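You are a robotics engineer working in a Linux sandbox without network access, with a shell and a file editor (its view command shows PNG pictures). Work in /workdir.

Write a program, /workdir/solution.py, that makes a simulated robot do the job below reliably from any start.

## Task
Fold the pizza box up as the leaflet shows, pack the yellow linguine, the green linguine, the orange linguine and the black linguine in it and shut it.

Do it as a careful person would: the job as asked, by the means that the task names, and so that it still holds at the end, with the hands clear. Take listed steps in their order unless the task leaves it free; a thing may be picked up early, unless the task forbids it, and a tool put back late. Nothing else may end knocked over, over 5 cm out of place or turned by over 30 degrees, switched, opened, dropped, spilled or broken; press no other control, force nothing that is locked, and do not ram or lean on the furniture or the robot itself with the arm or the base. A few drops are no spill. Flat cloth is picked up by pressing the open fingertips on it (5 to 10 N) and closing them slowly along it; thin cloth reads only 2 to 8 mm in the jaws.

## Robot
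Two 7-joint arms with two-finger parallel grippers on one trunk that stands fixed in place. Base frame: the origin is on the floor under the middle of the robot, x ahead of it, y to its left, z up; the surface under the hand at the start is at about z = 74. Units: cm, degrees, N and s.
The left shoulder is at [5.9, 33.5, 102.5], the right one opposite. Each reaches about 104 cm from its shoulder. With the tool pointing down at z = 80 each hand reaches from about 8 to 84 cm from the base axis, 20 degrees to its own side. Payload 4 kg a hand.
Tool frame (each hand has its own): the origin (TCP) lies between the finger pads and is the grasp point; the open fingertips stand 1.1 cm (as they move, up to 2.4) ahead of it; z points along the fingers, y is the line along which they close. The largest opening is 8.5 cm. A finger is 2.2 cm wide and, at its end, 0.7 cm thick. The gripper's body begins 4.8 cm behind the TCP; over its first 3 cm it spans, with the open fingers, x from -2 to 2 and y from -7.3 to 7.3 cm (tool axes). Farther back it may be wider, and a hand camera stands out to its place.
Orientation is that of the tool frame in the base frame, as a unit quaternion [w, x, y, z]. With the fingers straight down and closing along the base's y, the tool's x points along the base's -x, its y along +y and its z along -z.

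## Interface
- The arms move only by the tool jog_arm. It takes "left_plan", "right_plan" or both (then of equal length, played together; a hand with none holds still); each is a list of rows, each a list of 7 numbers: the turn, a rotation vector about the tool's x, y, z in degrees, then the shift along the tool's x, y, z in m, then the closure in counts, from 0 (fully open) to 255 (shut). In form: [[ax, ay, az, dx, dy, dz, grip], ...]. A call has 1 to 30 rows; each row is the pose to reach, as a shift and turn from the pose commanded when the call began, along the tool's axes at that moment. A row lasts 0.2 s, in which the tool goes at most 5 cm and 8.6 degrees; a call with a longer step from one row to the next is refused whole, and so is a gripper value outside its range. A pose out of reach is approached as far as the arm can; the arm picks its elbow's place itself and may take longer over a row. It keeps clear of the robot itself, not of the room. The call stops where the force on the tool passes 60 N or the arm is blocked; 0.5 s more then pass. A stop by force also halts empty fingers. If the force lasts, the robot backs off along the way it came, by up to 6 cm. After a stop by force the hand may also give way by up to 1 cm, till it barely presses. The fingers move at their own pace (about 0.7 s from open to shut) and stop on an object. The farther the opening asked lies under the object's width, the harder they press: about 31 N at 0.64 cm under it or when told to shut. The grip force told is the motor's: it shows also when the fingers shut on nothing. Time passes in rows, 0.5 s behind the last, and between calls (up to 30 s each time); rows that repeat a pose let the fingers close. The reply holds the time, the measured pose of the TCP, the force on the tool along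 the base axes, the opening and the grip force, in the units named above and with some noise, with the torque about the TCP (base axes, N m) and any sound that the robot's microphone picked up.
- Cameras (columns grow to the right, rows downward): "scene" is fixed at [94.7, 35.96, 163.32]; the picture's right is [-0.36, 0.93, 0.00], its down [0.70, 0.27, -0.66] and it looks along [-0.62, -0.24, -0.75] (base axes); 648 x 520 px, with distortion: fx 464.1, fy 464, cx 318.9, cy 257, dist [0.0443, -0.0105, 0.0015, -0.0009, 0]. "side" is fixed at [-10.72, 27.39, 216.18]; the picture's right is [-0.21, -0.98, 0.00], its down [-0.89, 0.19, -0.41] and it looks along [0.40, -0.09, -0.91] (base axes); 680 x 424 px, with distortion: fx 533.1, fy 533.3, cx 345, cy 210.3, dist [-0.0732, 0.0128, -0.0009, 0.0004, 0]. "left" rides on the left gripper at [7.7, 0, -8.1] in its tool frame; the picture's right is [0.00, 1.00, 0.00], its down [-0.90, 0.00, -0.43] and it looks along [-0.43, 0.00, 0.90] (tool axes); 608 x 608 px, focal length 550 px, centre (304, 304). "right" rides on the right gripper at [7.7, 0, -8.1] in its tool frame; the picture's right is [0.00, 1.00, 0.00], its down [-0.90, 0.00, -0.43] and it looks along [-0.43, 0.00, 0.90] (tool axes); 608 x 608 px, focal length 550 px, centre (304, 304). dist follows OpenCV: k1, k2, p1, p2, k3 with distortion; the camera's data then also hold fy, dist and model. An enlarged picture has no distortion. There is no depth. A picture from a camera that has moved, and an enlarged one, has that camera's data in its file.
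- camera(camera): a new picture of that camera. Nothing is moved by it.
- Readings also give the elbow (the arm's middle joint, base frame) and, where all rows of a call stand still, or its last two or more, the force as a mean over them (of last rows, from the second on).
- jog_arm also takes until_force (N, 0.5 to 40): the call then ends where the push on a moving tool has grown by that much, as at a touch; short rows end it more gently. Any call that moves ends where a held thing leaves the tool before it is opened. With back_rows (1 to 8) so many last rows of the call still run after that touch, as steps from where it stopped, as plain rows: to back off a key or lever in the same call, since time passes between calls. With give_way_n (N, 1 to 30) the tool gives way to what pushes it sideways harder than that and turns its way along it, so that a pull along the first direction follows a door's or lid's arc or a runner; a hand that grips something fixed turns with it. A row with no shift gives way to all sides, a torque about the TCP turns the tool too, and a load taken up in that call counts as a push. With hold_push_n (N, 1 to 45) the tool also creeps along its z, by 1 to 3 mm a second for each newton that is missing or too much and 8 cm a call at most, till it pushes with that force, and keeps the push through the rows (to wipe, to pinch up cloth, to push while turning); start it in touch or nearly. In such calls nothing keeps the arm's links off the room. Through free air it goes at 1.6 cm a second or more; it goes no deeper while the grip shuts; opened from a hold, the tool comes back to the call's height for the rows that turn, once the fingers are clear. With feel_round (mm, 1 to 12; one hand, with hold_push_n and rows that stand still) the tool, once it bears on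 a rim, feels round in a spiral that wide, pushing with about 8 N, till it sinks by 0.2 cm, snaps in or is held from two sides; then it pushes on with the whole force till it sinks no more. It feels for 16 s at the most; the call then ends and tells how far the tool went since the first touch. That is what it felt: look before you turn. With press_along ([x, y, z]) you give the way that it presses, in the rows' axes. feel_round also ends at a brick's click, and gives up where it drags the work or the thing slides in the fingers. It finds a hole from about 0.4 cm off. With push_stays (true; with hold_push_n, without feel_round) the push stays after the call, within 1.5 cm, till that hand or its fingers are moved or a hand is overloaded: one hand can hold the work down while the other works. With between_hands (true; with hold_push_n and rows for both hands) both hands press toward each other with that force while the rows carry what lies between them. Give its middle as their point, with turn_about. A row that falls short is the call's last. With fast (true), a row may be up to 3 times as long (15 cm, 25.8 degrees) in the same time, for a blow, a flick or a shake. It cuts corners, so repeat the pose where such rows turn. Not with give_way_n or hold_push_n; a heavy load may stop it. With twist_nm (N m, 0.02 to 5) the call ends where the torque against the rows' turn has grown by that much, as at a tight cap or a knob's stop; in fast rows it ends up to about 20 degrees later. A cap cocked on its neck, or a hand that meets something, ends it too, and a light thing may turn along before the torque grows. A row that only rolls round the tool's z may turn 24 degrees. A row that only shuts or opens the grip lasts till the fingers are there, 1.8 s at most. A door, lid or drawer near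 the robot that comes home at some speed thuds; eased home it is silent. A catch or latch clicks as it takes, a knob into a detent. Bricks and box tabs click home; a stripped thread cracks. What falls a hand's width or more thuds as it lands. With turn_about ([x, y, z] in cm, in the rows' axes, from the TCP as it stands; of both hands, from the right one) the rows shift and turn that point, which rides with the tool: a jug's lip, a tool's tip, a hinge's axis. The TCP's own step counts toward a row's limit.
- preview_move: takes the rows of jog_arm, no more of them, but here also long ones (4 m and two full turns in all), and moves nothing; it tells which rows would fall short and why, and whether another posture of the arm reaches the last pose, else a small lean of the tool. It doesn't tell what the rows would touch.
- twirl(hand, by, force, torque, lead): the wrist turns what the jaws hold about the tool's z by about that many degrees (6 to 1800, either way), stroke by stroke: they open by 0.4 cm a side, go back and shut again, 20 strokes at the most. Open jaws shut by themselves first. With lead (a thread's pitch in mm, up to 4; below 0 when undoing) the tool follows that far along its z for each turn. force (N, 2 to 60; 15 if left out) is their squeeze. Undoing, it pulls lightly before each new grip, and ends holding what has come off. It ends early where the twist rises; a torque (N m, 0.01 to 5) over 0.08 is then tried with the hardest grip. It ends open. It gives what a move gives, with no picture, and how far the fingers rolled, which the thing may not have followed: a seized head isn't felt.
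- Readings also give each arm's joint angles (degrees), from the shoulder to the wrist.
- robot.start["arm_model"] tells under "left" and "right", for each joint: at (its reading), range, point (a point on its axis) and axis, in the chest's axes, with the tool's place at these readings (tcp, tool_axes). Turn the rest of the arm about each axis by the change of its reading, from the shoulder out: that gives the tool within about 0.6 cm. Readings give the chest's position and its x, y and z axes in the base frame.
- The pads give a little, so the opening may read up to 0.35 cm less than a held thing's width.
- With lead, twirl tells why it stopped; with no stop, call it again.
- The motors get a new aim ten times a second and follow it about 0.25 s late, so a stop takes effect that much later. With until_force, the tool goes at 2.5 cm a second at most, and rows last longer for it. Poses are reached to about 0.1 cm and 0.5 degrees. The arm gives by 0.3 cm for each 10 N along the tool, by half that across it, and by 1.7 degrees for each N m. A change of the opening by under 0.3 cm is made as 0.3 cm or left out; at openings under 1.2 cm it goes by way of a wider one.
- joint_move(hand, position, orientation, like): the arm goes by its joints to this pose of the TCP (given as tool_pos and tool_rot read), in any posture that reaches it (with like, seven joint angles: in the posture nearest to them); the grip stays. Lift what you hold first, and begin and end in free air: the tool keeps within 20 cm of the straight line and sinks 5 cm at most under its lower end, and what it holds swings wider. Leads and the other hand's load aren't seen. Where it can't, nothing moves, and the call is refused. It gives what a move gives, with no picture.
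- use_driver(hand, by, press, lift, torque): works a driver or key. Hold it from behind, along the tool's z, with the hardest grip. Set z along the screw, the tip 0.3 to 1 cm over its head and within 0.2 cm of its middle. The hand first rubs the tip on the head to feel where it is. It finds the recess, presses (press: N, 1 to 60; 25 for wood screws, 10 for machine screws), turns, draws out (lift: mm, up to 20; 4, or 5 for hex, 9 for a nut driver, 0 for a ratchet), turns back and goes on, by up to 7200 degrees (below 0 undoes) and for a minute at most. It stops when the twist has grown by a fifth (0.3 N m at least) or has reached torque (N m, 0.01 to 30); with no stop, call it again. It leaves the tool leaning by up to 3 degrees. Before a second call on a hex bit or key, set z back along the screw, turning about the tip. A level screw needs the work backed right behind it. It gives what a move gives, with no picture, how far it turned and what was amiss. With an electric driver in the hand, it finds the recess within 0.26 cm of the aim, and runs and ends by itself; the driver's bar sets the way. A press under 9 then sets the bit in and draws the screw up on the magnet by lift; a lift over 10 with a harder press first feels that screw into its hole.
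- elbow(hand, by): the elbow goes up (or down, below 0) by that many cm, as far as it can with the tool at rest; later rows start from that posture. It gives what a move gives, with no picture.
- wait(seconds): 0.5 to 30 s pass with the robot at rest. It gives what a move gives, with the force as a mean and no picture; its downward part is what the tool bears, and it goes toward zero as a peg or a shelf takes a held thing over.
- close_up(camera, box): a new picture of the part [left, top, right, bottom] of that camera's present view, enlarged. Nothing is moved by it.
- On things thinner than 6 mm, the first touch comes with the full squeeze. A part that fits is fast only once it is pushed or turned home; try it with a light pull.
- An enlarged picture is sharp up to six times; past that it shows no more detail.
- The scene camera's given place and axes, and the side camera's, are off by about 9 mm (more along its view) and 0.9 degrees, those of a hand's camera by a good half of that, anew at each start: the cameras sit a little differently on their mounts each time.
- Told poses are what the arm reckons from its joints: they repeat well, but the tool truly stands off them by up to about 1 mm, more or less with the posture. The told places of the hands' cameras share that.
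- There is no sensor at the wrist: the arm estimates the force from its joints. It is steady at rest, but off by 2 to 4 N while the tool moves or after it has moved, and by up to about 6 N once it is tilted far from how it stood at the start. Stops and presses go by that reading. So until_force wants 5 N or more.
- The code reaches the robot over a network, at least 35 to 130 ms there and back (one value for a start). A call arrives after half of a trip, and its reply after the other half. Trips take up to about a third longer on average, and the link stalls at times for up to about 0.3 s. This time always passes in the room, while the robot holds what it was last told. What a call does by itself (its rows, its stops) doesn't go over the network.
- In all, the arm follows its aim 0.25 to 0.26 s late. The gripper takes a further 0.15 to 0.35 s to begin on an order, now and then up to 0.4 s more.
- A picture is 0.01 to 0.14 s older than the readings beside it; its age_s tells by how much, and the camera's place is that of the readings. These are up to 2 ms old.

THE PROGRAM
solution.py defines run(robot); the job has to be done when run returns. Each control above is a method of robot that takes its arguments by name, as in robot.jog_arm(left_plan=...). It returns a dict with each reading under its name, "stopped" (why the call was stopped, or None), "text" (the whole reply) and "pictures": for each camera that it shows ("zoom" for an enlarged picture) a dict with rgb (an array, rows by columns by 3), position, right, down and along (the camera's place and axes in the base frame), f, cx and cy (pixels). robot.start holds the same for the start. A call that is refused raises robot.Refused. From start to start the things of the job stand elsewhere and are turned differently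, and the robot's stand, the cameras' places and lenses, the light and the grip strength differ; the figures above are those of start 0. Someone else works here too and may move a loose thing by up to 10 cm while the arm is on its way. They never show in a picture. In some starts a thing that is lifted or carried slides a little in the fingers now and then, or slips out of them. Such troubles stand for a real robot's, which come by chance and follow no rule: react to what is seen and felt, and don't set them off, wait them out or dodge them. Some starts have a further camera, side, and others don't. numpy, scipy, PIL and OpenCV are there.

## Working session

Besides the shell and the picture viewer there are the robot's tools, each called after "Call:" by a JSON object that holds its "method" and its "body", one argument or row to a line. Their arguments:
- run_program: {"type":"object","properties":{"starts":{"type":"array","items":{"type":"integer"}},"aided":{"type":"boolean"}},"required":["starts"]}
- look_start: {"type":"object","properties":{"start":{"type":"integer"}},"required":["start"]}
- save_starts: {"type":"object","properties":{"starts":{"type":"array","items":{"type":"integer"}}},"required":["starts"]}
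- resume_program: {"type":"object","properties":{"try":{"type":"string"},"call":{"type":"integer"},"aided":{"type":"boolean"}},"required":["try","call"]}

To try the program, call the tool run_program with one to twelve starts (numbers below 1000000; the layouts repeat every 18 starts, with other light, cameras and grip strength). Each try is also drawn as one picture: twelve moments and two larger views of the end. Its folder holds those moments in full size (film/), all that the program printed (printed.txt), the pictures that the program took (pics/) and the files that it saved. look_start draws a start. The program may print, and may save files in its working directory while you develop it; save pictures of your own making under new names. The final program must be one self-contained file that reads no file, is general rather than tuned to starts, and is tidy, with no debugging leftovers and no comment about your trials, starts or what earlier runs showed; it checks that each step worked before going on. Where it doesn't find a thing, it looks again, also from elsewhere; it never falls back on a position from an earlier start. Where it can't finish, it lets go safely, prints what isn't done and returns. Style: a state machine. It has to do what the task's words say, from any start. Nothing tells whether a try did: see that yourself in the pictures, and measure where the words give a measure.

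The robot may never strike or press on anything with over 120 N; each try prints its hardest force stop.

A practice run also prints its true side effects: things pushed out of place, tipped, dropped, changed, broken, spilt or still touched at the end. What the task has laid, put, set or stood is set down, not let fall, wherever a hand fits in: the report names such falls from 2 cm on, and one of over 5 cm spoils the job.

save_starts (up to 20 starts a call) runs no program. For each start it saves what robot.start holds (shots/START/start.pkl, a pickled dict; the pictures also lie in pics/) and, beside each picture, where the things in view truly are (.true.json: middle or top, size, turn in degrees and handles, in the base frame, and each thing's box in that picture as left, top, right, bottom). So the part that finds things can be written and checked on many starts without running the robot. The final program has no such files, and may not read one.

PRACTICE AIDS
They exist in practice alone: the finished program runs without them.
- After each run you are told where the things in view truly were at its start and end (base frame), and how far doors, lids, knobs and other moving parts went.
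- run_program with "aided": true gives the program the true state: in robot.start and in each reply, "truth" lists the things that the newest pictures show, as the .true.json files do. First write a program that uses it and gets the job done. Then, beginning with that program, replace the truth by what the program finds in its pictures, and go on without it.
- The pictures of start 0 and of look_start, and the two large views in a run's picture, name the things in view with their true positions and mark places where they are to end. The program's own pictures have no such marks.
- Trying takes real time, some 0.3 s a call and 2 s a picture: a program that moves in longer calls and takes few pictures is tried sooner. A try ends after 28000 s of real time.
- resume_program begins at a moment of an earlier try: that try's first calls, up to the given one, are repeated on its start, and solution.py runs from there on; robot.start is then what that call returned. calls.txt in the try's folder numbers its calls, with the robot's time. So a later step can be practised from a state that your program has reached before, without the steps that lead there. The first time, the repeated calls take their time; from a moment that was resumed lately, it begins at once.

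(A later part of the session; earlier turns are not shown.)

View /workdir/m0.jpg

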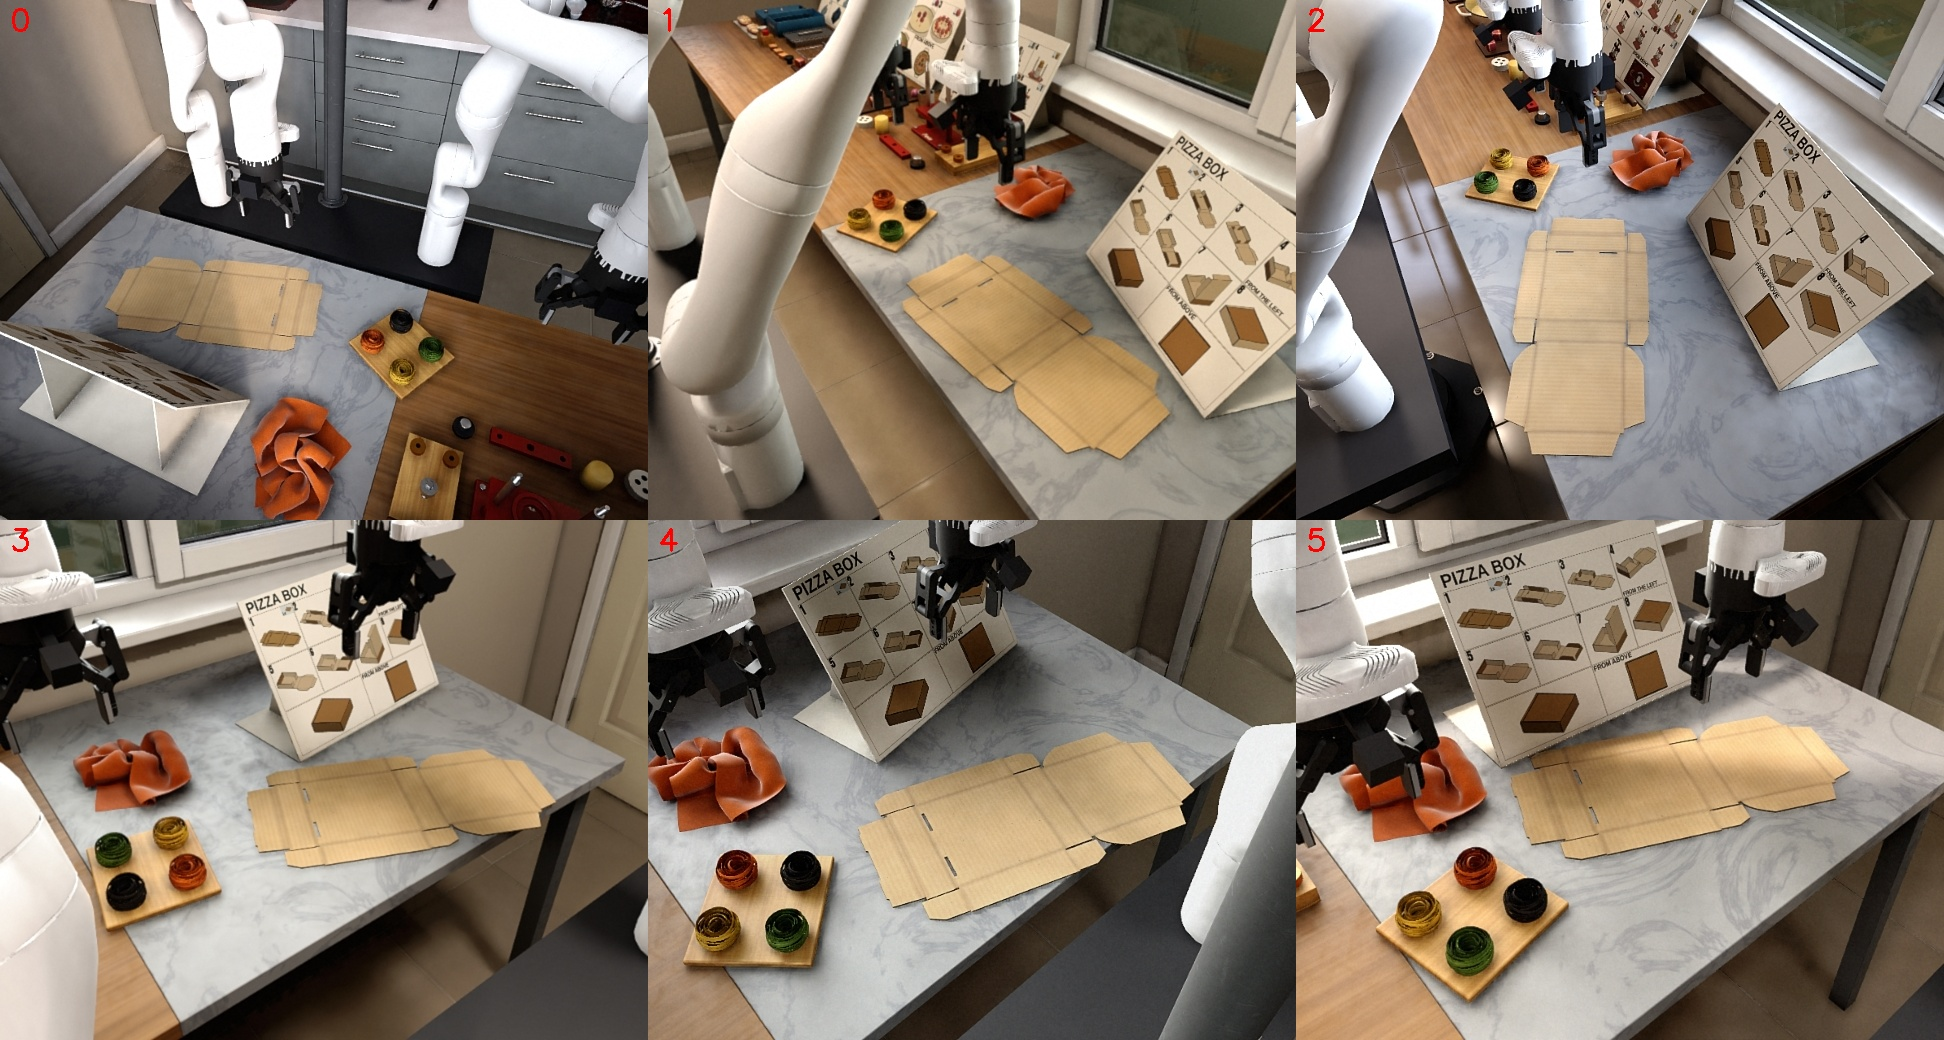

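View /workdir/m1.jpg

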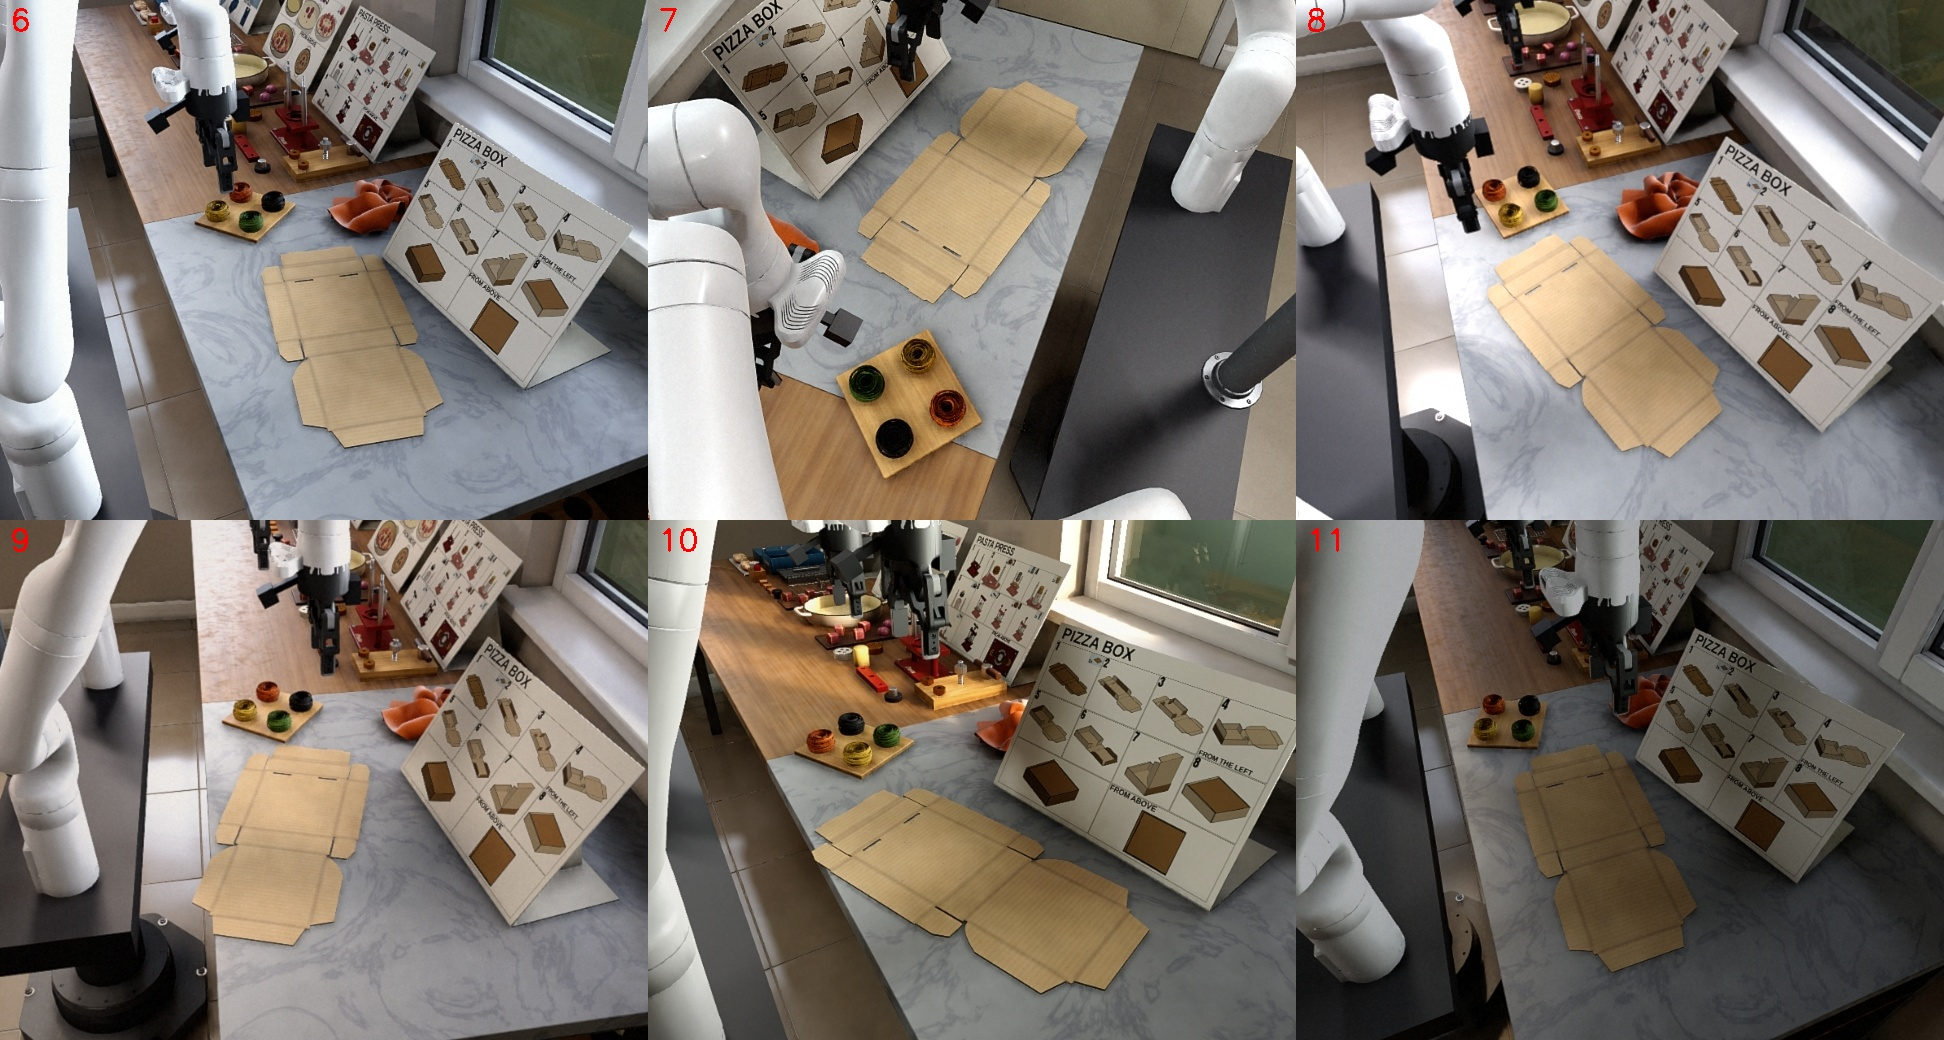

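View /workdir/m2.jpg

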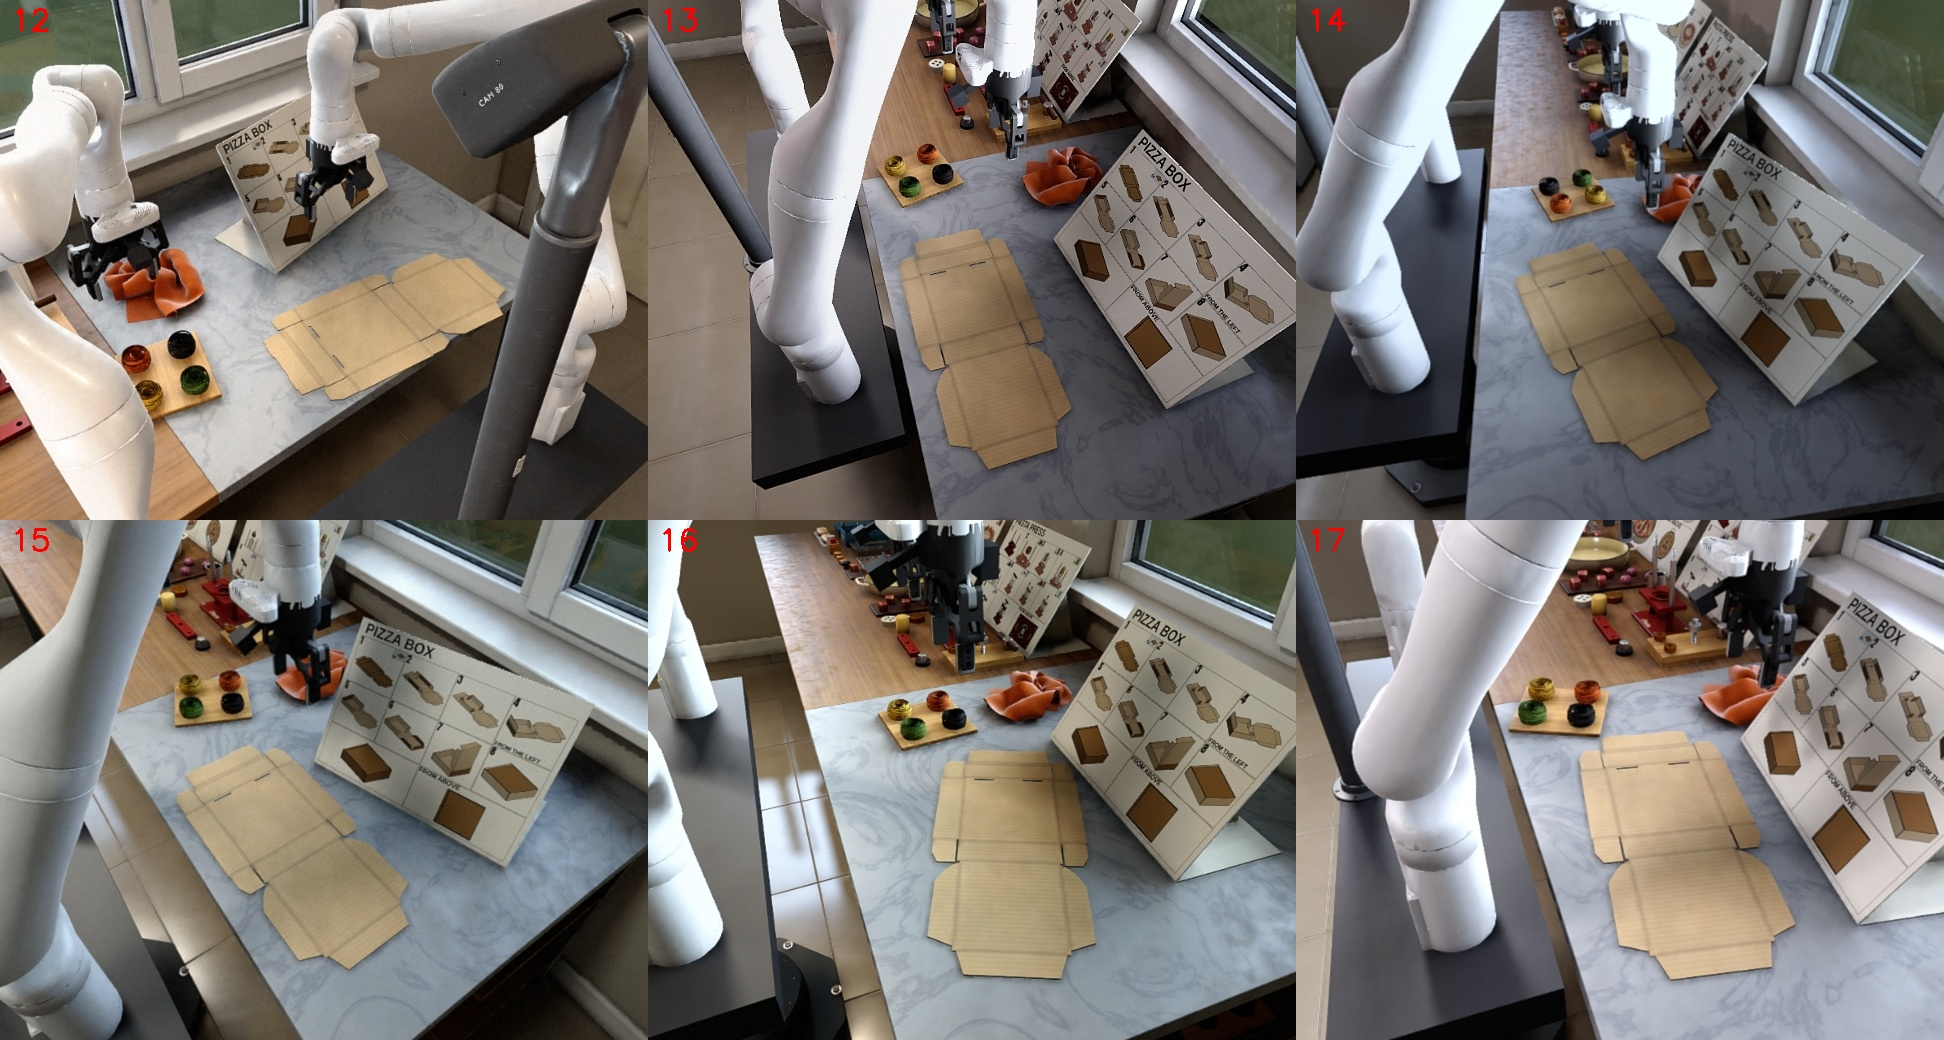

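```bash
mkdir -p /workdir/dev && cd /workdir && cat > dev/base.py <<'EOF'
import numpy as np, cv2, json, pickle
from scipy.spatial.transform import Rotation as Rot, Slerp

def q2R(q):
    return Rot.from_quat([q[1], q[2], q[3], q[0]]).as_matrix()
def R2q(R):
    x, y, z, w = Rot.from_matrix(R).as_quat()
    return [float(w), float(x), float(y), float(z)]
def rot(axis, deg):
    a = np.asarray(axis, float)
    return Rot.from_rotvec(a / np.linalg.norm(a) * np.radians(deg)).as_matrix()
DOWN = np.diag([-1.0, 1.0, -1.0])
X, Y, Z = np.eye(3)

class Rig:
    def __init__(s, robot):
        s.r = robot
        s.last = dict(robot.start)
        s.cmd = {}
        s.grip = {}
        for h in ('left', 'right'):
            s.cmd[h] = s.pose(h)
            s.grip[h] = 0 if s.last[h + '_grip_width'] > 8.3 else int(np.clip(255 * (1 - s.last[h + '_grip_width'] / 8.5), 0, 255))
    def pose(s, h):
        return np.array(s.last[h + '_tool_pos'], float), q2R(s.last[h + '_tool_rot'])
    def force(s, h):
        return np.array(s.last[h + '_contact_force'], float)
    def upd(s, rep):
        s.last.update(rep)
        return rep
    def rows(s, h, poses, grips):
        p0, R0 = s.cmd[h]
        out = []
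        for (p, R), g in zip(poses, grips):
            rv = np.degrees(Rot.from_matrix(R0.T @ R).as_rotvec())
            d = R0.T @ (p - p0) / 100
            out.append([float(v) for v in rv] + [float(v) for v in d] + [int(g)])
        return out
    def play(s, plans, **kw):
        """plans: hand -> list of (p,R,g)"""
        n = max(len(v) for v in plans.values())
        plans = {h: v + [v[-1]] * (n - len(v)) for h, v in plans.items()}
        for i in range(0, n, 30):
            args = {}
            for h, v in plans.items():
                seg = v[i:i + 30]
                args[h + '_plan'] = s.rows(h, [(p, R) for p, R, g in seg], [g for p, R, g in seg])
            rep = s.upd(s.r.jog_arm(**args, **kw))
            for h, v in plans.items():
                p, R, g = v[i:i + 30][-1]
                s.cmd[h] = (np.array(p, float), R)
                s.grip[h] = g
            if rep['stopped']:
                print('STOP', rep['stopped'])
                for h in plans:
                    s.cmd[h] = s.pose(h)
                break
        return rep
    def seg(s, a, b, step=4.0, astep=8.0):
        (p0, R0, g0), (p1, R1, g1) = a, b
        rv = Rot.from_matrix(R0.T @ R1).as_rotvec()
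        n = max(1, int(np.ceil(np.linalg.norm(np.asarray(p1) - p0) / step - 1e-6)), int(np.ceil(np.degrees(np.linalg.norm(rv)) / astep - 1e-6)))
        return [(p0 + (np.asarray(p1) - p0) * t, R0 @ Rot.from_rotvec(rv * t).as_matrix(), g1) for t in np.arange(1, n + 1) / n]
    def path(s, h, pts, step=4.0, astep=8.0):
        cur = (*s.cmd[h], s.grip[h])
        out = []
        for w in pts:
            p = cur[0] if w[0] is None else np.asarray(w[0], float)
            R = cur[1] if len(w) < 2 or w[1] is None else w[1]
            g = cur[2] if len(w) < 3 or w[2] is None else w[2]
            out += s.seg(cur, (p, R, g), step, astep)
            cur = (p, R, g)
        return out
    def go(s, h, p=None, R=None, g=None, step=4.0, astep=8.0, **kw):
        return s.play({h: s.path(h, [(p, R, g)], step, astep)}, **kw)
    def pic(s, cam):
        rep = s.upd(s.r.camera(camera=cam))
        return rep['pictures'][cam]
EOF
cat > dev/e1.py <<'EOF'
def run(robot):
    g = Rig(robot)
    T = {}
    def note():
        for t in g.last.get('truth', []):
            if 'pizza' in t['name']: T[t['name']] = t
    note()
    print(type(g.last['truth']))
    b = T['pizza box']; c = np.array(b['centre'])
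    print(b)
    h = 'right'
    rep = g.go(h, [c[0] + 2, c[1] - 8, 104], rot(Y, -35) @ DOWN)
    print(rep['text']); print(rep.keys(), rep['pictures'].keys())
    p = g.pic(h); note()
    for box in ([0, 0, 304, 304], [304, 0, 608, 304], [0, 304, 304, 608], [304, 304, 608, 608]):
        robot.close_up(camera=h, box=box)
    for dy in (10, -2, -14, -24):
        rep = g.go(h, [c[0] + 8, c[1] + dy, 106], rot(Y, 25.5) @ DOWN)
        p = g.pic(h); note()
        print(g.last['truth'])
    pickle.dump(T, open('T.pkl', 'wb'))
    for k, v in T.items(): print(v)
EOF
cat dev/base.py dev/e1.py > solution.py
```

```text
(no output)
```

Call:
{"method": "run_program", "body": {
  "starts": [15],
  "aided": true
}}

```text
start 15: the program ran to its end; ended at 10 s after 14 calls; force stops 0; side effects: none; picture: runs/002_start15/film.png
truly, at the start (base frame, cm): pizza box middle [44.5, -15.8, 74.1], turned -179.0 degrees; linguine middle [49.5, 26.0, 76.5], turned -114.0 degrees; pizza box inside top [44.6, -15.9, 74.3], turned -179.0 degrees; linguine middle [46.0, 18.2, 76.5], turned -44.0 degrees; linguine middle [57.9, 22.2, 76.5], turned 26.0 degrees; linguine middle [54.3, 14.4, 76.5], turned 96.0 degrees; pizza box left side middle [54.9, -15.5, 74.1], turned to 0.0 degrees (shut 90.0, open 0.0); pizza box left back ear middle [55.1, -26.3, 74.1], turned to 0.0 degrees (shut 90.0, open 0.0); pasta nest board middle [51.9, 20.2, 74.5], turned 66.0 degrees; pizza box back wall middle [44.8, -26.6, 74.1], turned to -0.0 degrees (shut 90.0, open 0.0); pizza box left front ear middle [54.6, -4.5, 74.1], turned to -0.0 degrees (shut 90.0, open 0.0); pizza box front wall middle [44.3, -4.9, 74.1], turned to -0.0 degrees (shut 90.0, open 0.0);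 pizza box leaflet middle [75.2, -27.2, 87.3], turned -73.0 degrees; pizza box wall top middle [44.2, -2.5, 74.1], turned to -0.0 degrees (shut 90.0, open 0.0); pizza box right side middle [34.2, -16.0, 74.1], turned to 0.0 degrees (shut 90.0, open 0.0); pizza box inner wall middle [44.2, 0.0, 74.1], turned to 0.0 degrees (shut 90.0, open 0.0)
truly, at the end (base frame, cm): pizza box middle [44.5, -15.8, 74.1], turned -179.0 degrees; linguine middle [49.5, 26.0, 76.5], turned -114.0 degrees; pizza box inside top [44.6, -15.9, 74.3], turned -179.0 degrees; linguine middle [46.0, 18.2, 76.5], turned -44.0 degrees; linguine middle [57.9, 22.2, 76.5], turned 26.0 degrees; linguine middle [54.3, 14.4, 76.5], turned 96.0 degrees; pasta nest board middle [51.9, 20.2, 74.5], turned 66.0 degrees; pizza box left lid wing middle [54.4, -36.9, 74.1], turned to 0.0 degrees (shut 90.0, open 0.0); pizza box lid middle [45.1, -36.9, 74.1], turned to 0.0 degrees (shut 90.0, open 0.0); pizza box lid flap middle [45.3, -46.7, 74.1], turned to 0.0 degrees (shut 90.0, open 0.0); thumb nut middle [68.5, 35.0, 77.3], turned 90.0 degrees; pizza box left back ear middle [55.1, -26.3, 74.1], turned to 0.0 degrees (shut 90.0, open 0.0); pizza box leaflet middle [75.2, -27.2, 87.3], turned -73.0 degrees; press piston middle [60.5, 42.5, 75.4], turned 90.0 degrees; pizza box back wall middle [44.8, -26.6, 74.1], turned to -0.0 degrees (shut 90.0, open 0.0); pizza box right lid wing middle [35.7, -37.4, 74.1], turned to 0.0 degrees (shut 90.0, open 0.0)
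truly, parts that move: pizza box left side turns from 90 (shut) to 0 (open) degrees: 0 at the start, 0 to 0 on the way, 0 at the end; pizza box left back ear turns from 90 (shut) to 0 (open) degrees: 0 at the start, 0 to 0 on the way, 0 at the end; pizza box back wall turns from 90 (shut) to 0 (open) degrees: -0 at the start, -0 to -0 on the way, -0 at the end; pizza box left front ear turns from 90 (shut) to 0 (open) degrees: -0 at the start, -0 to -0 on the way, -0 at the end; pizza box front wall turns from 90 (shut) to 0 (open) degrees: -0 at the start, -0 to -0 on the way, -0 at the end; pizza box wall top turns from 90 (shut) to 0 (open) degrees: -0 at the start, -0 to -0 on the way, -0 at the end; pizza box right side turns from 90 (shut) to 0 (open) degrees: 0 at the start, 0 to 0 on the way, 0 at the end; pizza box inner wall turns from 90 (shut) to 0 (open) degrees: 0 at the start, 0 to 0 on the way, 0 at the end
name': 'pizza box back wall', 'centre': [44.8, -26.6, 74.1], 'moves': 'turns', 'axis': [-1.0, -0.02, 0.0], 'pivot': [44.8, -24.4, 74.1], 'now': -0.0, 'shut_open': [90.0, 0.0]}
{'name': 'pizza box left front ear', 'centre': [54.6, -4.5, 74.1], 'handles': [[53.6, -2.4, 74.1]], 'moves': 'turns', 'axis': [1.0, 0.02, 0.0], 'pivot': [54.7, -7.2, 74.1], 'now': -0.0, 'shut_open': [90.0, 0.0]}
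{'name': 'pizza box front wall', 'centre': [44.3, -4.9, 74.1], 'moves': 'turns', 'axis': [1.0, 0.02, 0.0], 'pivot': [44.3, -7.1, 74.1], 'now': -0.0, 'shut_open': [90.0, 0.0]}
{'name': 'pizza box leaflet', 'centre': [75.2, -27.2, 87.3], 'size': [42.0, 19.3, 26.5], 'yaw': -73.0, 'tilt': 0, 'foot_top_z': [74.0, 100.5]}
{'name': 'pizza box wall top', 'centre': [44.2, -2.5, 74.1], 'moves': 'turns', 'axis': [1.0, 0.02, 0.0], 'pivot': [44.2, -2.8, 74.1], 'now': -0.0, 'shut_open': [90.0, 0.0]}
{'name': 'pizza box right side', 'centre': [34.2, -16.0, 74.1], 'moves': 'turns', 'axis': [-0.02, 1.0, 0.0], 'pivot': [36.4, -16.0, 74.1], 'now': 0.0, 'shut_open': [90.0, 0.0]}
{'name': 'pizza box inner wall', 'centre': [44.2, 0.0, 74.1], 'handles': [[44.1, 1.3, 74.1]], 'moves': 'turns', 'axis': [1.0, 0.02, 0.0], 'pivot': [44.2, -2.1, 74.1], 'now': 0.0, 'shut_open': [90.0, 0.0]}
{'name': 'pizza box right back ear', 'centre': [34.5, -26.8, 74.1], 'handles': [[35.0, -28.6, 74.1]], 'moves': 'turns', 'axis': [-1.0, -0.02, 0.0], 'pivot': [34.4, -24.3, 74.1], 'now': 0.0, 'shut_open': [90.0, 0.0]}
{'name': 'pizza box lid', 'centre': [45.1, -36.9, 74.1], 'moves': 'turns', 'axis': [-1.0, -0.02, 0.0], 'pivot': [44.9, -28.7, 74.1], 'now': 0.0, 'shut_open': [90.0, 0.0]}
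{'name': 'pizza box left lid wing', 'centre': [54.4, -36.9, 74.1], 'handles': [[55.5, -37.9, 74.1]], 'moves': 'turns', 'axis': [0.02, -1.0, 0.0], 'pivot': [52.8, -36.7, 74.1], 'now': 0.0, 'shut_open': [90.0, 0.0]}
{'name': 'pizza box right lid wing', 'centre': [35.7, -37.4, 74.1], 'handles': [[34.7, -38.4, 74.1]], 'moves': 'turns', 'axis': [-0.02, 1.0, 0.0], 'pivot': [37.4, -37.1, 74.1], 'now': 0.0, 'shut_open': [90.0, 0.0]}
{'name': 'pizza box right front ear', 'centre': [34.0, -5.0, 74.1], 'handles': [[34.4, -2.9, 74.1]], 'moves': 'turns', 'axis': [1.0, 0.02, 0.0], 'pivot': [34.0, -7.7, 74.1], 'now': -0.0, 'shut_open': [90.0, 0.0]}
{'name': 'pizza box lid flap', 'centre': [45.3, -46.7, 74.1], 'handles': [[45.3, -47.7, 74.1]], 'moves': 'turns', 'axis': [-1.0, -0.02, 0.0], 'pivot': [45.3, -45.0, 74.1], 'now': 0.0, 'shut_open': [90.0, 0.0]}
```

```bash
cd /workdir; ls -R runs/002_start15 | head -70; cat runs/002_start15/calls.txt | cut -c1-200; head -c 2500 runs/002_start15/printed.txt
```

```text
runs/002_start15:
T.pkl
calls.txt
film
film.png
pics
printed.txt
solution.py

runs/002_start15/film:
00_0s.png
01_0s.png
02_0s.png
03_5s.png
04_5s.png
05_5s.png
06_5s.png
07_5s.png
08_5s.png
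09_10s.png
10_10s.png
11_10s.png

runs/002_start15/pics:
000_left.json
000_left.png
000_right.json
000_right.png
000_scene.json
000_scene.png
000_side.json
000_side.png
002_right.json
002_right.png
003_zoom.json
003_zoom.png
004_zoom.json
004_zoom.png
005_zoom.json
005_zoom.png
006_zoom.json
006_zoom.png
009_right.json
009_right.png
011_right.json
011_right.png
013_right.json
013_right.png
015_right.json
015_right.png
1 1.8 s jog_arm
2 1.9 s camera
3 2.0 s close_up
4 2.1 s close_up
5 2.2 s close_up
6 2.3 s close_up
7 5.3 s jog_arm
8 5.6 s camera
9 6.8 s jog_arm
10 6.9 s camera
11 8.1 s jog_arm
12 8.2 s camera
13 10.1 s jog_arm
14 10.2 s camera
<class 'list'>
{'name': 'pizza box', 'centre': [44.5, -15.8, 74.1], 'size': [16.3, 17.3, 0.3], 'yaw': -179.0, 'tilt': 0, 'foot_top_z': [74.0, 74.3]}
time: 1.8
left_tool_pos: [47.51, 26.38, 103.35]
left_tool_rot: [0.001, 0.001, 1.0, 0.001]
left_contact_force: [0.3, 0.0, 0.0]
left_torque: [0.19, 0.1, -0.04]
left_grip_width: 8.51
left_finger_force: 0.1
left_joint angles: [-30.0, 26.6, -59.3, 88.2, 23.3, 78.4, 148.7]
left_elbow: [21.5, 42.9, 140.4]
right_tool_pos: [46.45, -23.83, 104.05]
right_tool_rot: [0.299, 0.0, 0.954, 0.001]
right_contact_force: [1.4, 1.4, 0.3]
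right_torque: [-0.19, 0.34, -0.05]
right_grip_width: 8.51
right_finger_force: 0.1
right_joint angles: [-20.1, -4.2, -38.2, 121.7, 16.2, 29.4, 149.3]
right_elbow: [2.5, -32.4, 144.38]
right joints allow a turn about the tool's z of: [360.0, -30.0]
chest position: [-0.01, 0.02, 102.49]
chest axes: [[1.0, -0.0001, 0.0], [0.0001, 1.0, 0.0], [0.0, 0.0, 1.0]]
dict_keys(['stopped', 'text', 'time', 'left_tool_pos', 'left_tool_rot', 'left_contact_force', 'left_torque', 'left_grip_width', 'left_finger_force', 'left_joint angles', 'left_elbow', 'right_tool_pos', 'right_tool_rot', 'right_contact_force', 'right_torque', 'right_grip_width', 'right_finger_force', 'right_joint angles', 'right_elbow', "right joints allow a turn about the tool's z of", 'chest position', 'chest axes', 'truth', 'pictures']) dict_keys([])
[{'name': 'pizza box', 'centre': [44.5, -15.8, 74.1], 'size': [16.3, 17.3, 0.3], 'yaw': -179.0, 'tilt': 0, 'foot_top_z': [74.0, 74.3]}, {'name': 'linguine', 'centre': [49.5, 26.0, 76.5], 'size': [5.4, 5.3, 3.0], 'yaw': -114.0, 'tilt': 0, 'foot_top_z': [75.0, 78.0]}, {'name': 'pizza box inside', 'top': [44.6, -15.9, 74.3], 'size': [13.6, 13.6], 'yaw': -179.0}, {'name': 'linguine', 'centre': [46.0, 18.2, 76.5], 'size': [5.4, 5.3, 3.0], 'yaw': -44.0, 'tilt': 0, 'foot_top_z': [75.0, 78.0]}, {'name': 'linguine', 'centre': [57.9, 22.2, 76.5], 'size': [5.4, 5.3, 3.0], 'yaw': 26.0, 'tilt': 0, 'foot_top_z': [75.0, 78.0]}, {'name': 'linguine', 'centre': [54.3, 14.4, 76.5], 'size': [5.4, 5.3, 3.0], 'yaw': 96.0, 'tilt': 0, 'foot_top_z': [75.0, 78.0]}, {'name': 'pasta nest board', 'centre': [51.9, 20.2, 74.5], 'size': [16.0, 17.0, 1.0], 'yaw': 66.0, 'tilt': 0, 'foot_top_z': [74.0, 75.0]}, {'name': 'pizza box left front ear', 'centre': [54.6, -4.5, 74.1], 'handles': [[53.6, -2.4, 74.1]],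 'moves': 'turns', 'axis': [1.0, 0.02, 0.0], 'pivot': [54.7, -7.2, 74.1], 'now': -0.0, 'shut_open': [90.0, 0.0]}, {'name': 'pizza 
```

View /workdir/runs/002_start15/pics/002_right.png

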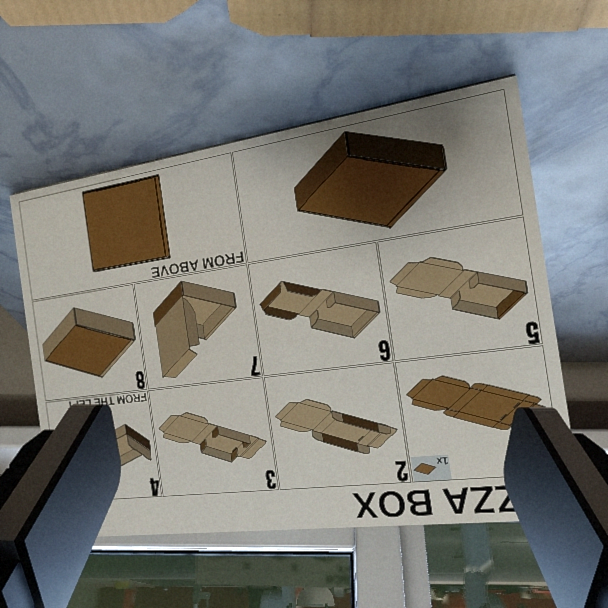

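```bash
cd /workdir; cat > dev/mont.py <<'EOF'
import sys, cv2, numpy as np
out, cols, w = sys.argv[1], int(sys.argv[2]), int(sys.argv[3])
ims=[]
for f in sys.argv[4:]:
    im=cv2.imread(f); h=int(round(im.shape[0]*w/im.shape[1]))
    im=cv2.resize(im,(w,h),interpolation=cv2.INTER_AREA)
    cv2.putText(im,f.split('/')[-1][:-4],(4,16),0,0.5,(0,255,255),1)
    ims.append(im)
H=max(i.shape[0] for i in ims)
ims=[np.pad(i,((0,H-i.shape[0]),(0,0),(0,0))) for i in ims]
while len(ims)%cols: ims.append(np.zeros_like(ims[0]))
cv2.imwrite(out,np.vstack([np.hstack(ims[i:i+cols]) for i in range(0,len(ims),cols)]))
EOF
python3 dev/mont.py m.png 2 608 runs/002_start15/pics/0{09,11,13,15}_right.png; python3 dev/mont.py m2.png 2 700 runs/002_start15/pics/*zoom.png; python3 -c "
import cv2; print(cv2.imread('runs/002_start15/pics/003_zoom.png').shape)"; cat runs/002_start15/pics/003_zoom.json
```

```text
(608, 608, 3)
{"position": [35.45, -23.71, 106.29], "right": [-0.0014, 1.0, -0.0029], "down": [0.4887, 0.0032, 0.8724], "along": [0.8724, -0.0002, -0.4888], "f": 1100.0, "cx": 608.0, "cy": 608.0, "age_s": 0.129}
```

View /workdir/m.png

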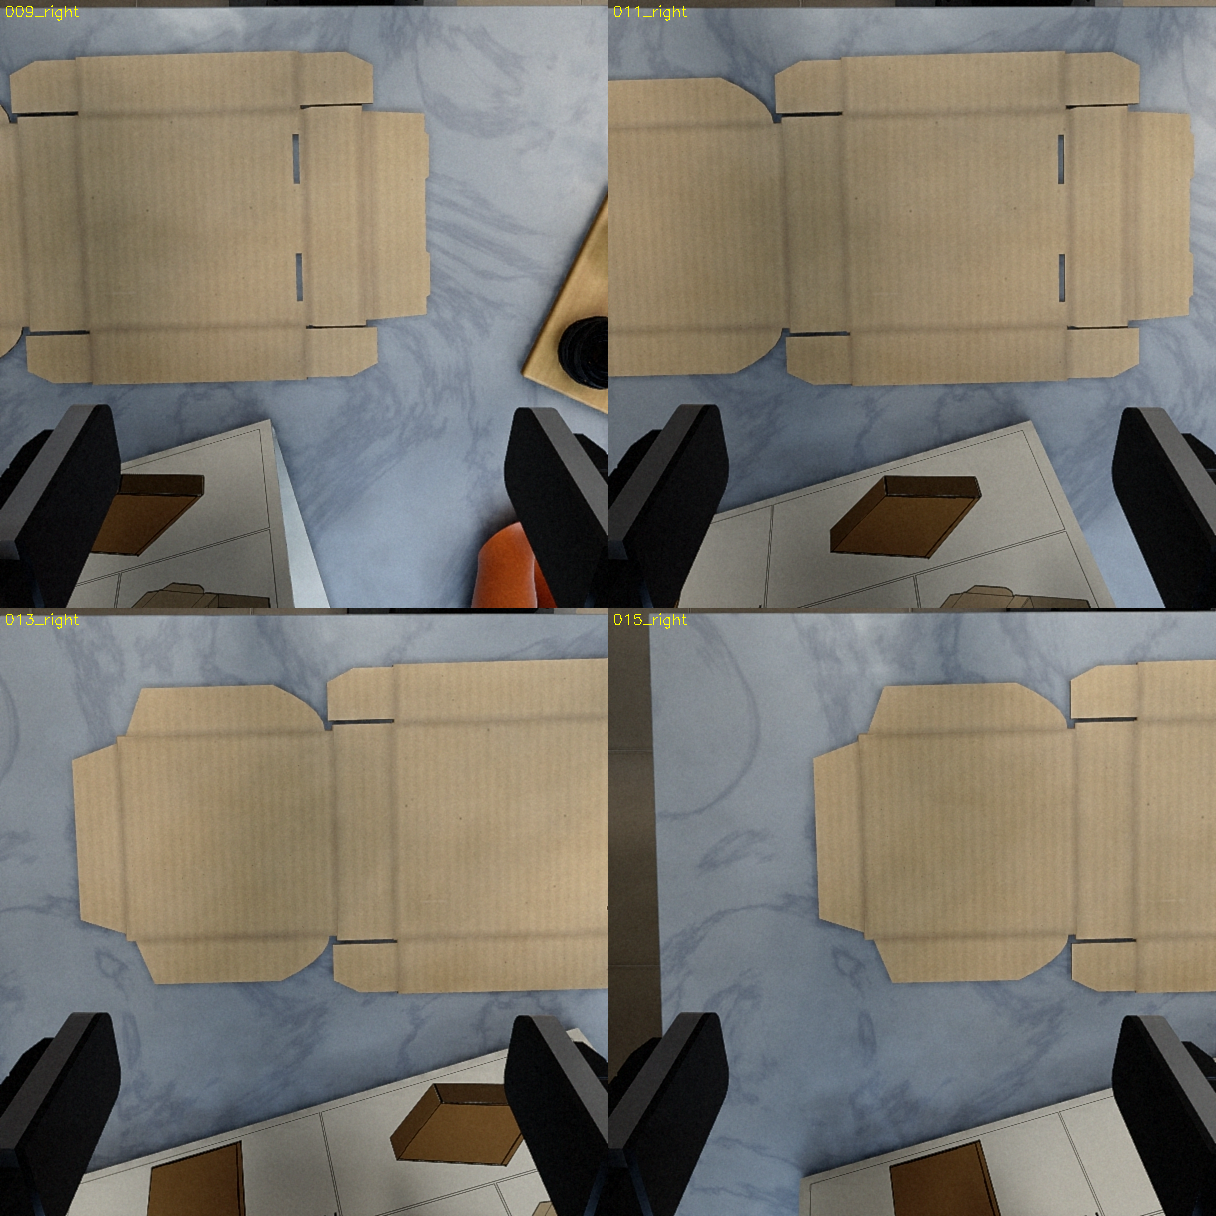

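```bash
cd /workdir; cat > dev/e1.py <<'EOF'
def run(robot):
    g = Rig(robot)
    h = 'right'
    c = np.array([44.5, -15.8])
    rep = g.go(h, [c[0] + 2, c[1] - 8, 104], rot(Y, -35) @ DOWN)
    ims = []
    def z(cx, cy, r=75):
        p = robot.close_up(camera=h, box=[cx - r, cy - r, cx + r, cy + r])['pictures']['zoom']
        ims.append(p['rgb'][::-1, ::-1, ::-1])
    rep = g.go(h, [c[0] + 2, c[1] - 8, 104], rot(Y, -35) @ DOWN)
    z(475, 400); z(335, 425); z(212, 435, 65); z(460, 290); z(320, 310); z(198, 330, 60); z(90, 342, 60); z(370, 180, 85); z(127, 225, 60)
    rep = g.go(h, [c[0] + 2, c[1] - 16, 104], rot(Y, -45) @ DOWN)
    g.pic(h)
    z(210, 340, 70)
    for i, im in enumerate(ims): cv2.imwrite(f'leaf{i}.png', im)
    # zooms of blank
    rep = g.go(h, [c[0] + 8, c[1] + 4, 106], rot(Y, 25.5) @ DOWN)
    g.pic(h)
    for x in (0, 150, 300, 450):
        for y in (30, 230):
            robot.close_up(camera=h, box=[x, y, x + 158, y + 158])
    g.go('left', [45, 25, 104], rot(Z, -90) @ rot(Y, -60) @ DOWN, 255)
    g.pic('left')
    g.pic('right')
EOF
cat dev/base.py dev/e1.py > solution.py
```

```text
(no output)
```

Call:
{"method": "run_program", "body": {
  "starts": [15]
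}}

```text
start 15: the program ran to its end; ended at 12 s after 27 calls; force stops 0; side effects: none; picture: runs/003_start15/film.png
truly, at the start (base frame, cm): pizza box middle [44.5, -15.8, 74.1], turned -179.0 degrees; linguine middle [49.5, 26.0, 76.5], turned -114.0 degrees; pizza box inside top [44.6, -15.9, 74.3], turned -179.0 degrees; linguine middle [46.0, 18.2, 76.5], turned -44.0 degrees; linguine middle [57.9, 22.2, 76.5], turned 26.0 degrees; linguine middle [54.3, 14.4, 76.5], turned 96.0 degrees; pizza box left side middle [54.9, -15.5, 74.1], turned to 0.0 degrees (shut 90.0, open 0.0); pizza box left back ear middle [55.1, -26.3, 74.1], turned to 0.0 degrees (shut 90.0, open 0.0); pasta nest board middle [51.9, 20.2, 74.5], turned 66.0 degrees; pizza box back wall middle [44.8, -26.6, 74.1], turned to -0.0 degrees (shut 90.0, open 0.0); pizza box left front ear middle [54.6, -4.5, 74.1], turned to -0.0 degrees (shut 90.0, open 0.0); pizza box front wall middle [44.3, -4.9, 74.1], turned to -0.0 degrees (shut 90.0, open 0.0); pizza box leaflet middle [75.2, -27.2, 87.3], turned -73.0 degrees; pizza box wall top middle [44.2, -2.5, 74.1], turned to -0.0 degrees (shut 90.0, open 0.0); pizza box right side middle [34.2, -16.0, 74.1], turned to 0.0 degrees (shut 90.0, open 0.0); pizza box inner wall middle [44.2, 0.0, 74.1], turned to 0.0 degrees (shut 90.0, open 0.0)
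truly, at the end (base frame, cm): pizza box middle [44.5, -15.8, 74.1], turned -179.0 degrees; linguine middle [49.5, 26.0, 76.5], turned -114.0 degrees; pizza box inside top [44.6, -15.9, 74.3], turned -179.0 degrees; linguine middle [46.0, 18.2, 76.5], turned -44.0 degrees; linguine middle [57.9, 22.2, 76.5], turned 26.0 degrees; linguine middle [54.3, 14.4, 76.5], turned 96.0 degrees; pasta nest board middle [51.9, 20.2, 74.5], turned 66.0 degrees; pizza box left side middle [54.9, -15.5, 74.1], turned to 0.0 degrees (shut 90.0, open 0.0); pizza box left front ear middle [54.6, -4.5, 74.1], turned to -0.0 degrees (shut 90.0, open 0.0); pizza box front wall middle [44.3, -4.9, 74.1], turned to -0.0 degrees (shut 90.0, open 0.0); pizza box wall top middle [44.2, -2.5, 74.1], turned to -0.0 degrees (shut 90.0, open 0.0); pizza box left back ear middle [55.1, -26.3, 74.1], turned to 0.0 degrees (shut 90.0, open 0.0); pizza box inner wall middle [44.2, 0.0, 74.1], turned to 0.0 degrees (shut 90.0, open 0.0); pizza box back wall middle [44.8, -26.6, 74.1], turned to -0.0 degrees (shut 90.0, open 0.0); pizza box leaflet middle [75.2, -27.2, 87.3], turned -73.0 degrees; thumb nut middle [68.5, 35.0, 77.3], turned 90.0 degrees
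truly, parts that move: pizza box left side turns from 90 (shut) to 0 (open) degrees: 0 at the start, 0 to 0 on the way, 0 at the end; pizza box left back ear turns from 90 (shut) to 0 (open) degrees: 0 at the start, 0 to 0 on the way, 0 at the end; pizza box back wall turns from 90 (shut) to 0 (open) degrees: -0 at the start, -0 to -0 on the way, -0 at the end; pizza box left front ear turns from 90 (shut) to 0 (open) degrees: -0 at the start, -0 to -0 on the way, -0 at the end; pizza box front wall turns from 90 (shut) to 0 (open) degrees: -0 at the start, -0 to -0 on the way, -0 at the end; pizza box wall top turns from 90 (shut) to 0 (open) degrees: -0 at the start, -0 to -0 on the way, -0 at the end; pizza box right side turns from 90 (shut) to 0 (open) degrees: 0 at the start, 0 to 0 on the way, 0 at the end; pizza box inner wall turns from 90 (shut) to 0 (open) degrees: 0 at the start, 0 to 0 on the way, 0 at the end
```

```bash
cd /workdir; R=runs/003_start15; ls $R/pics | grep png | tr '\n' ' '; python3 dev/mont.py m.jpg 4 480 $R/leaf{0,1,2,9,3,4,5,6}.png; cat $R/printed.txt
```

```text
000_left.png 000_right.png 000_scene.png 000_side.png 003_zoom.png 004_zoom.png 005_zoom.png 006_zoom.png 007_zoom.png 008_zoom.png 009_zoom.png 010_zoom.png 011_zoom.png 013_right.png 014_zoom.png 017_right.png 018_zoom.png 019_zoom.png 020_zoom.png 021_zoom.png 022_zoom.png 023_zoom.png 024_zoom.png 025_zoom.png 027_left.png 028_right.png 
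```

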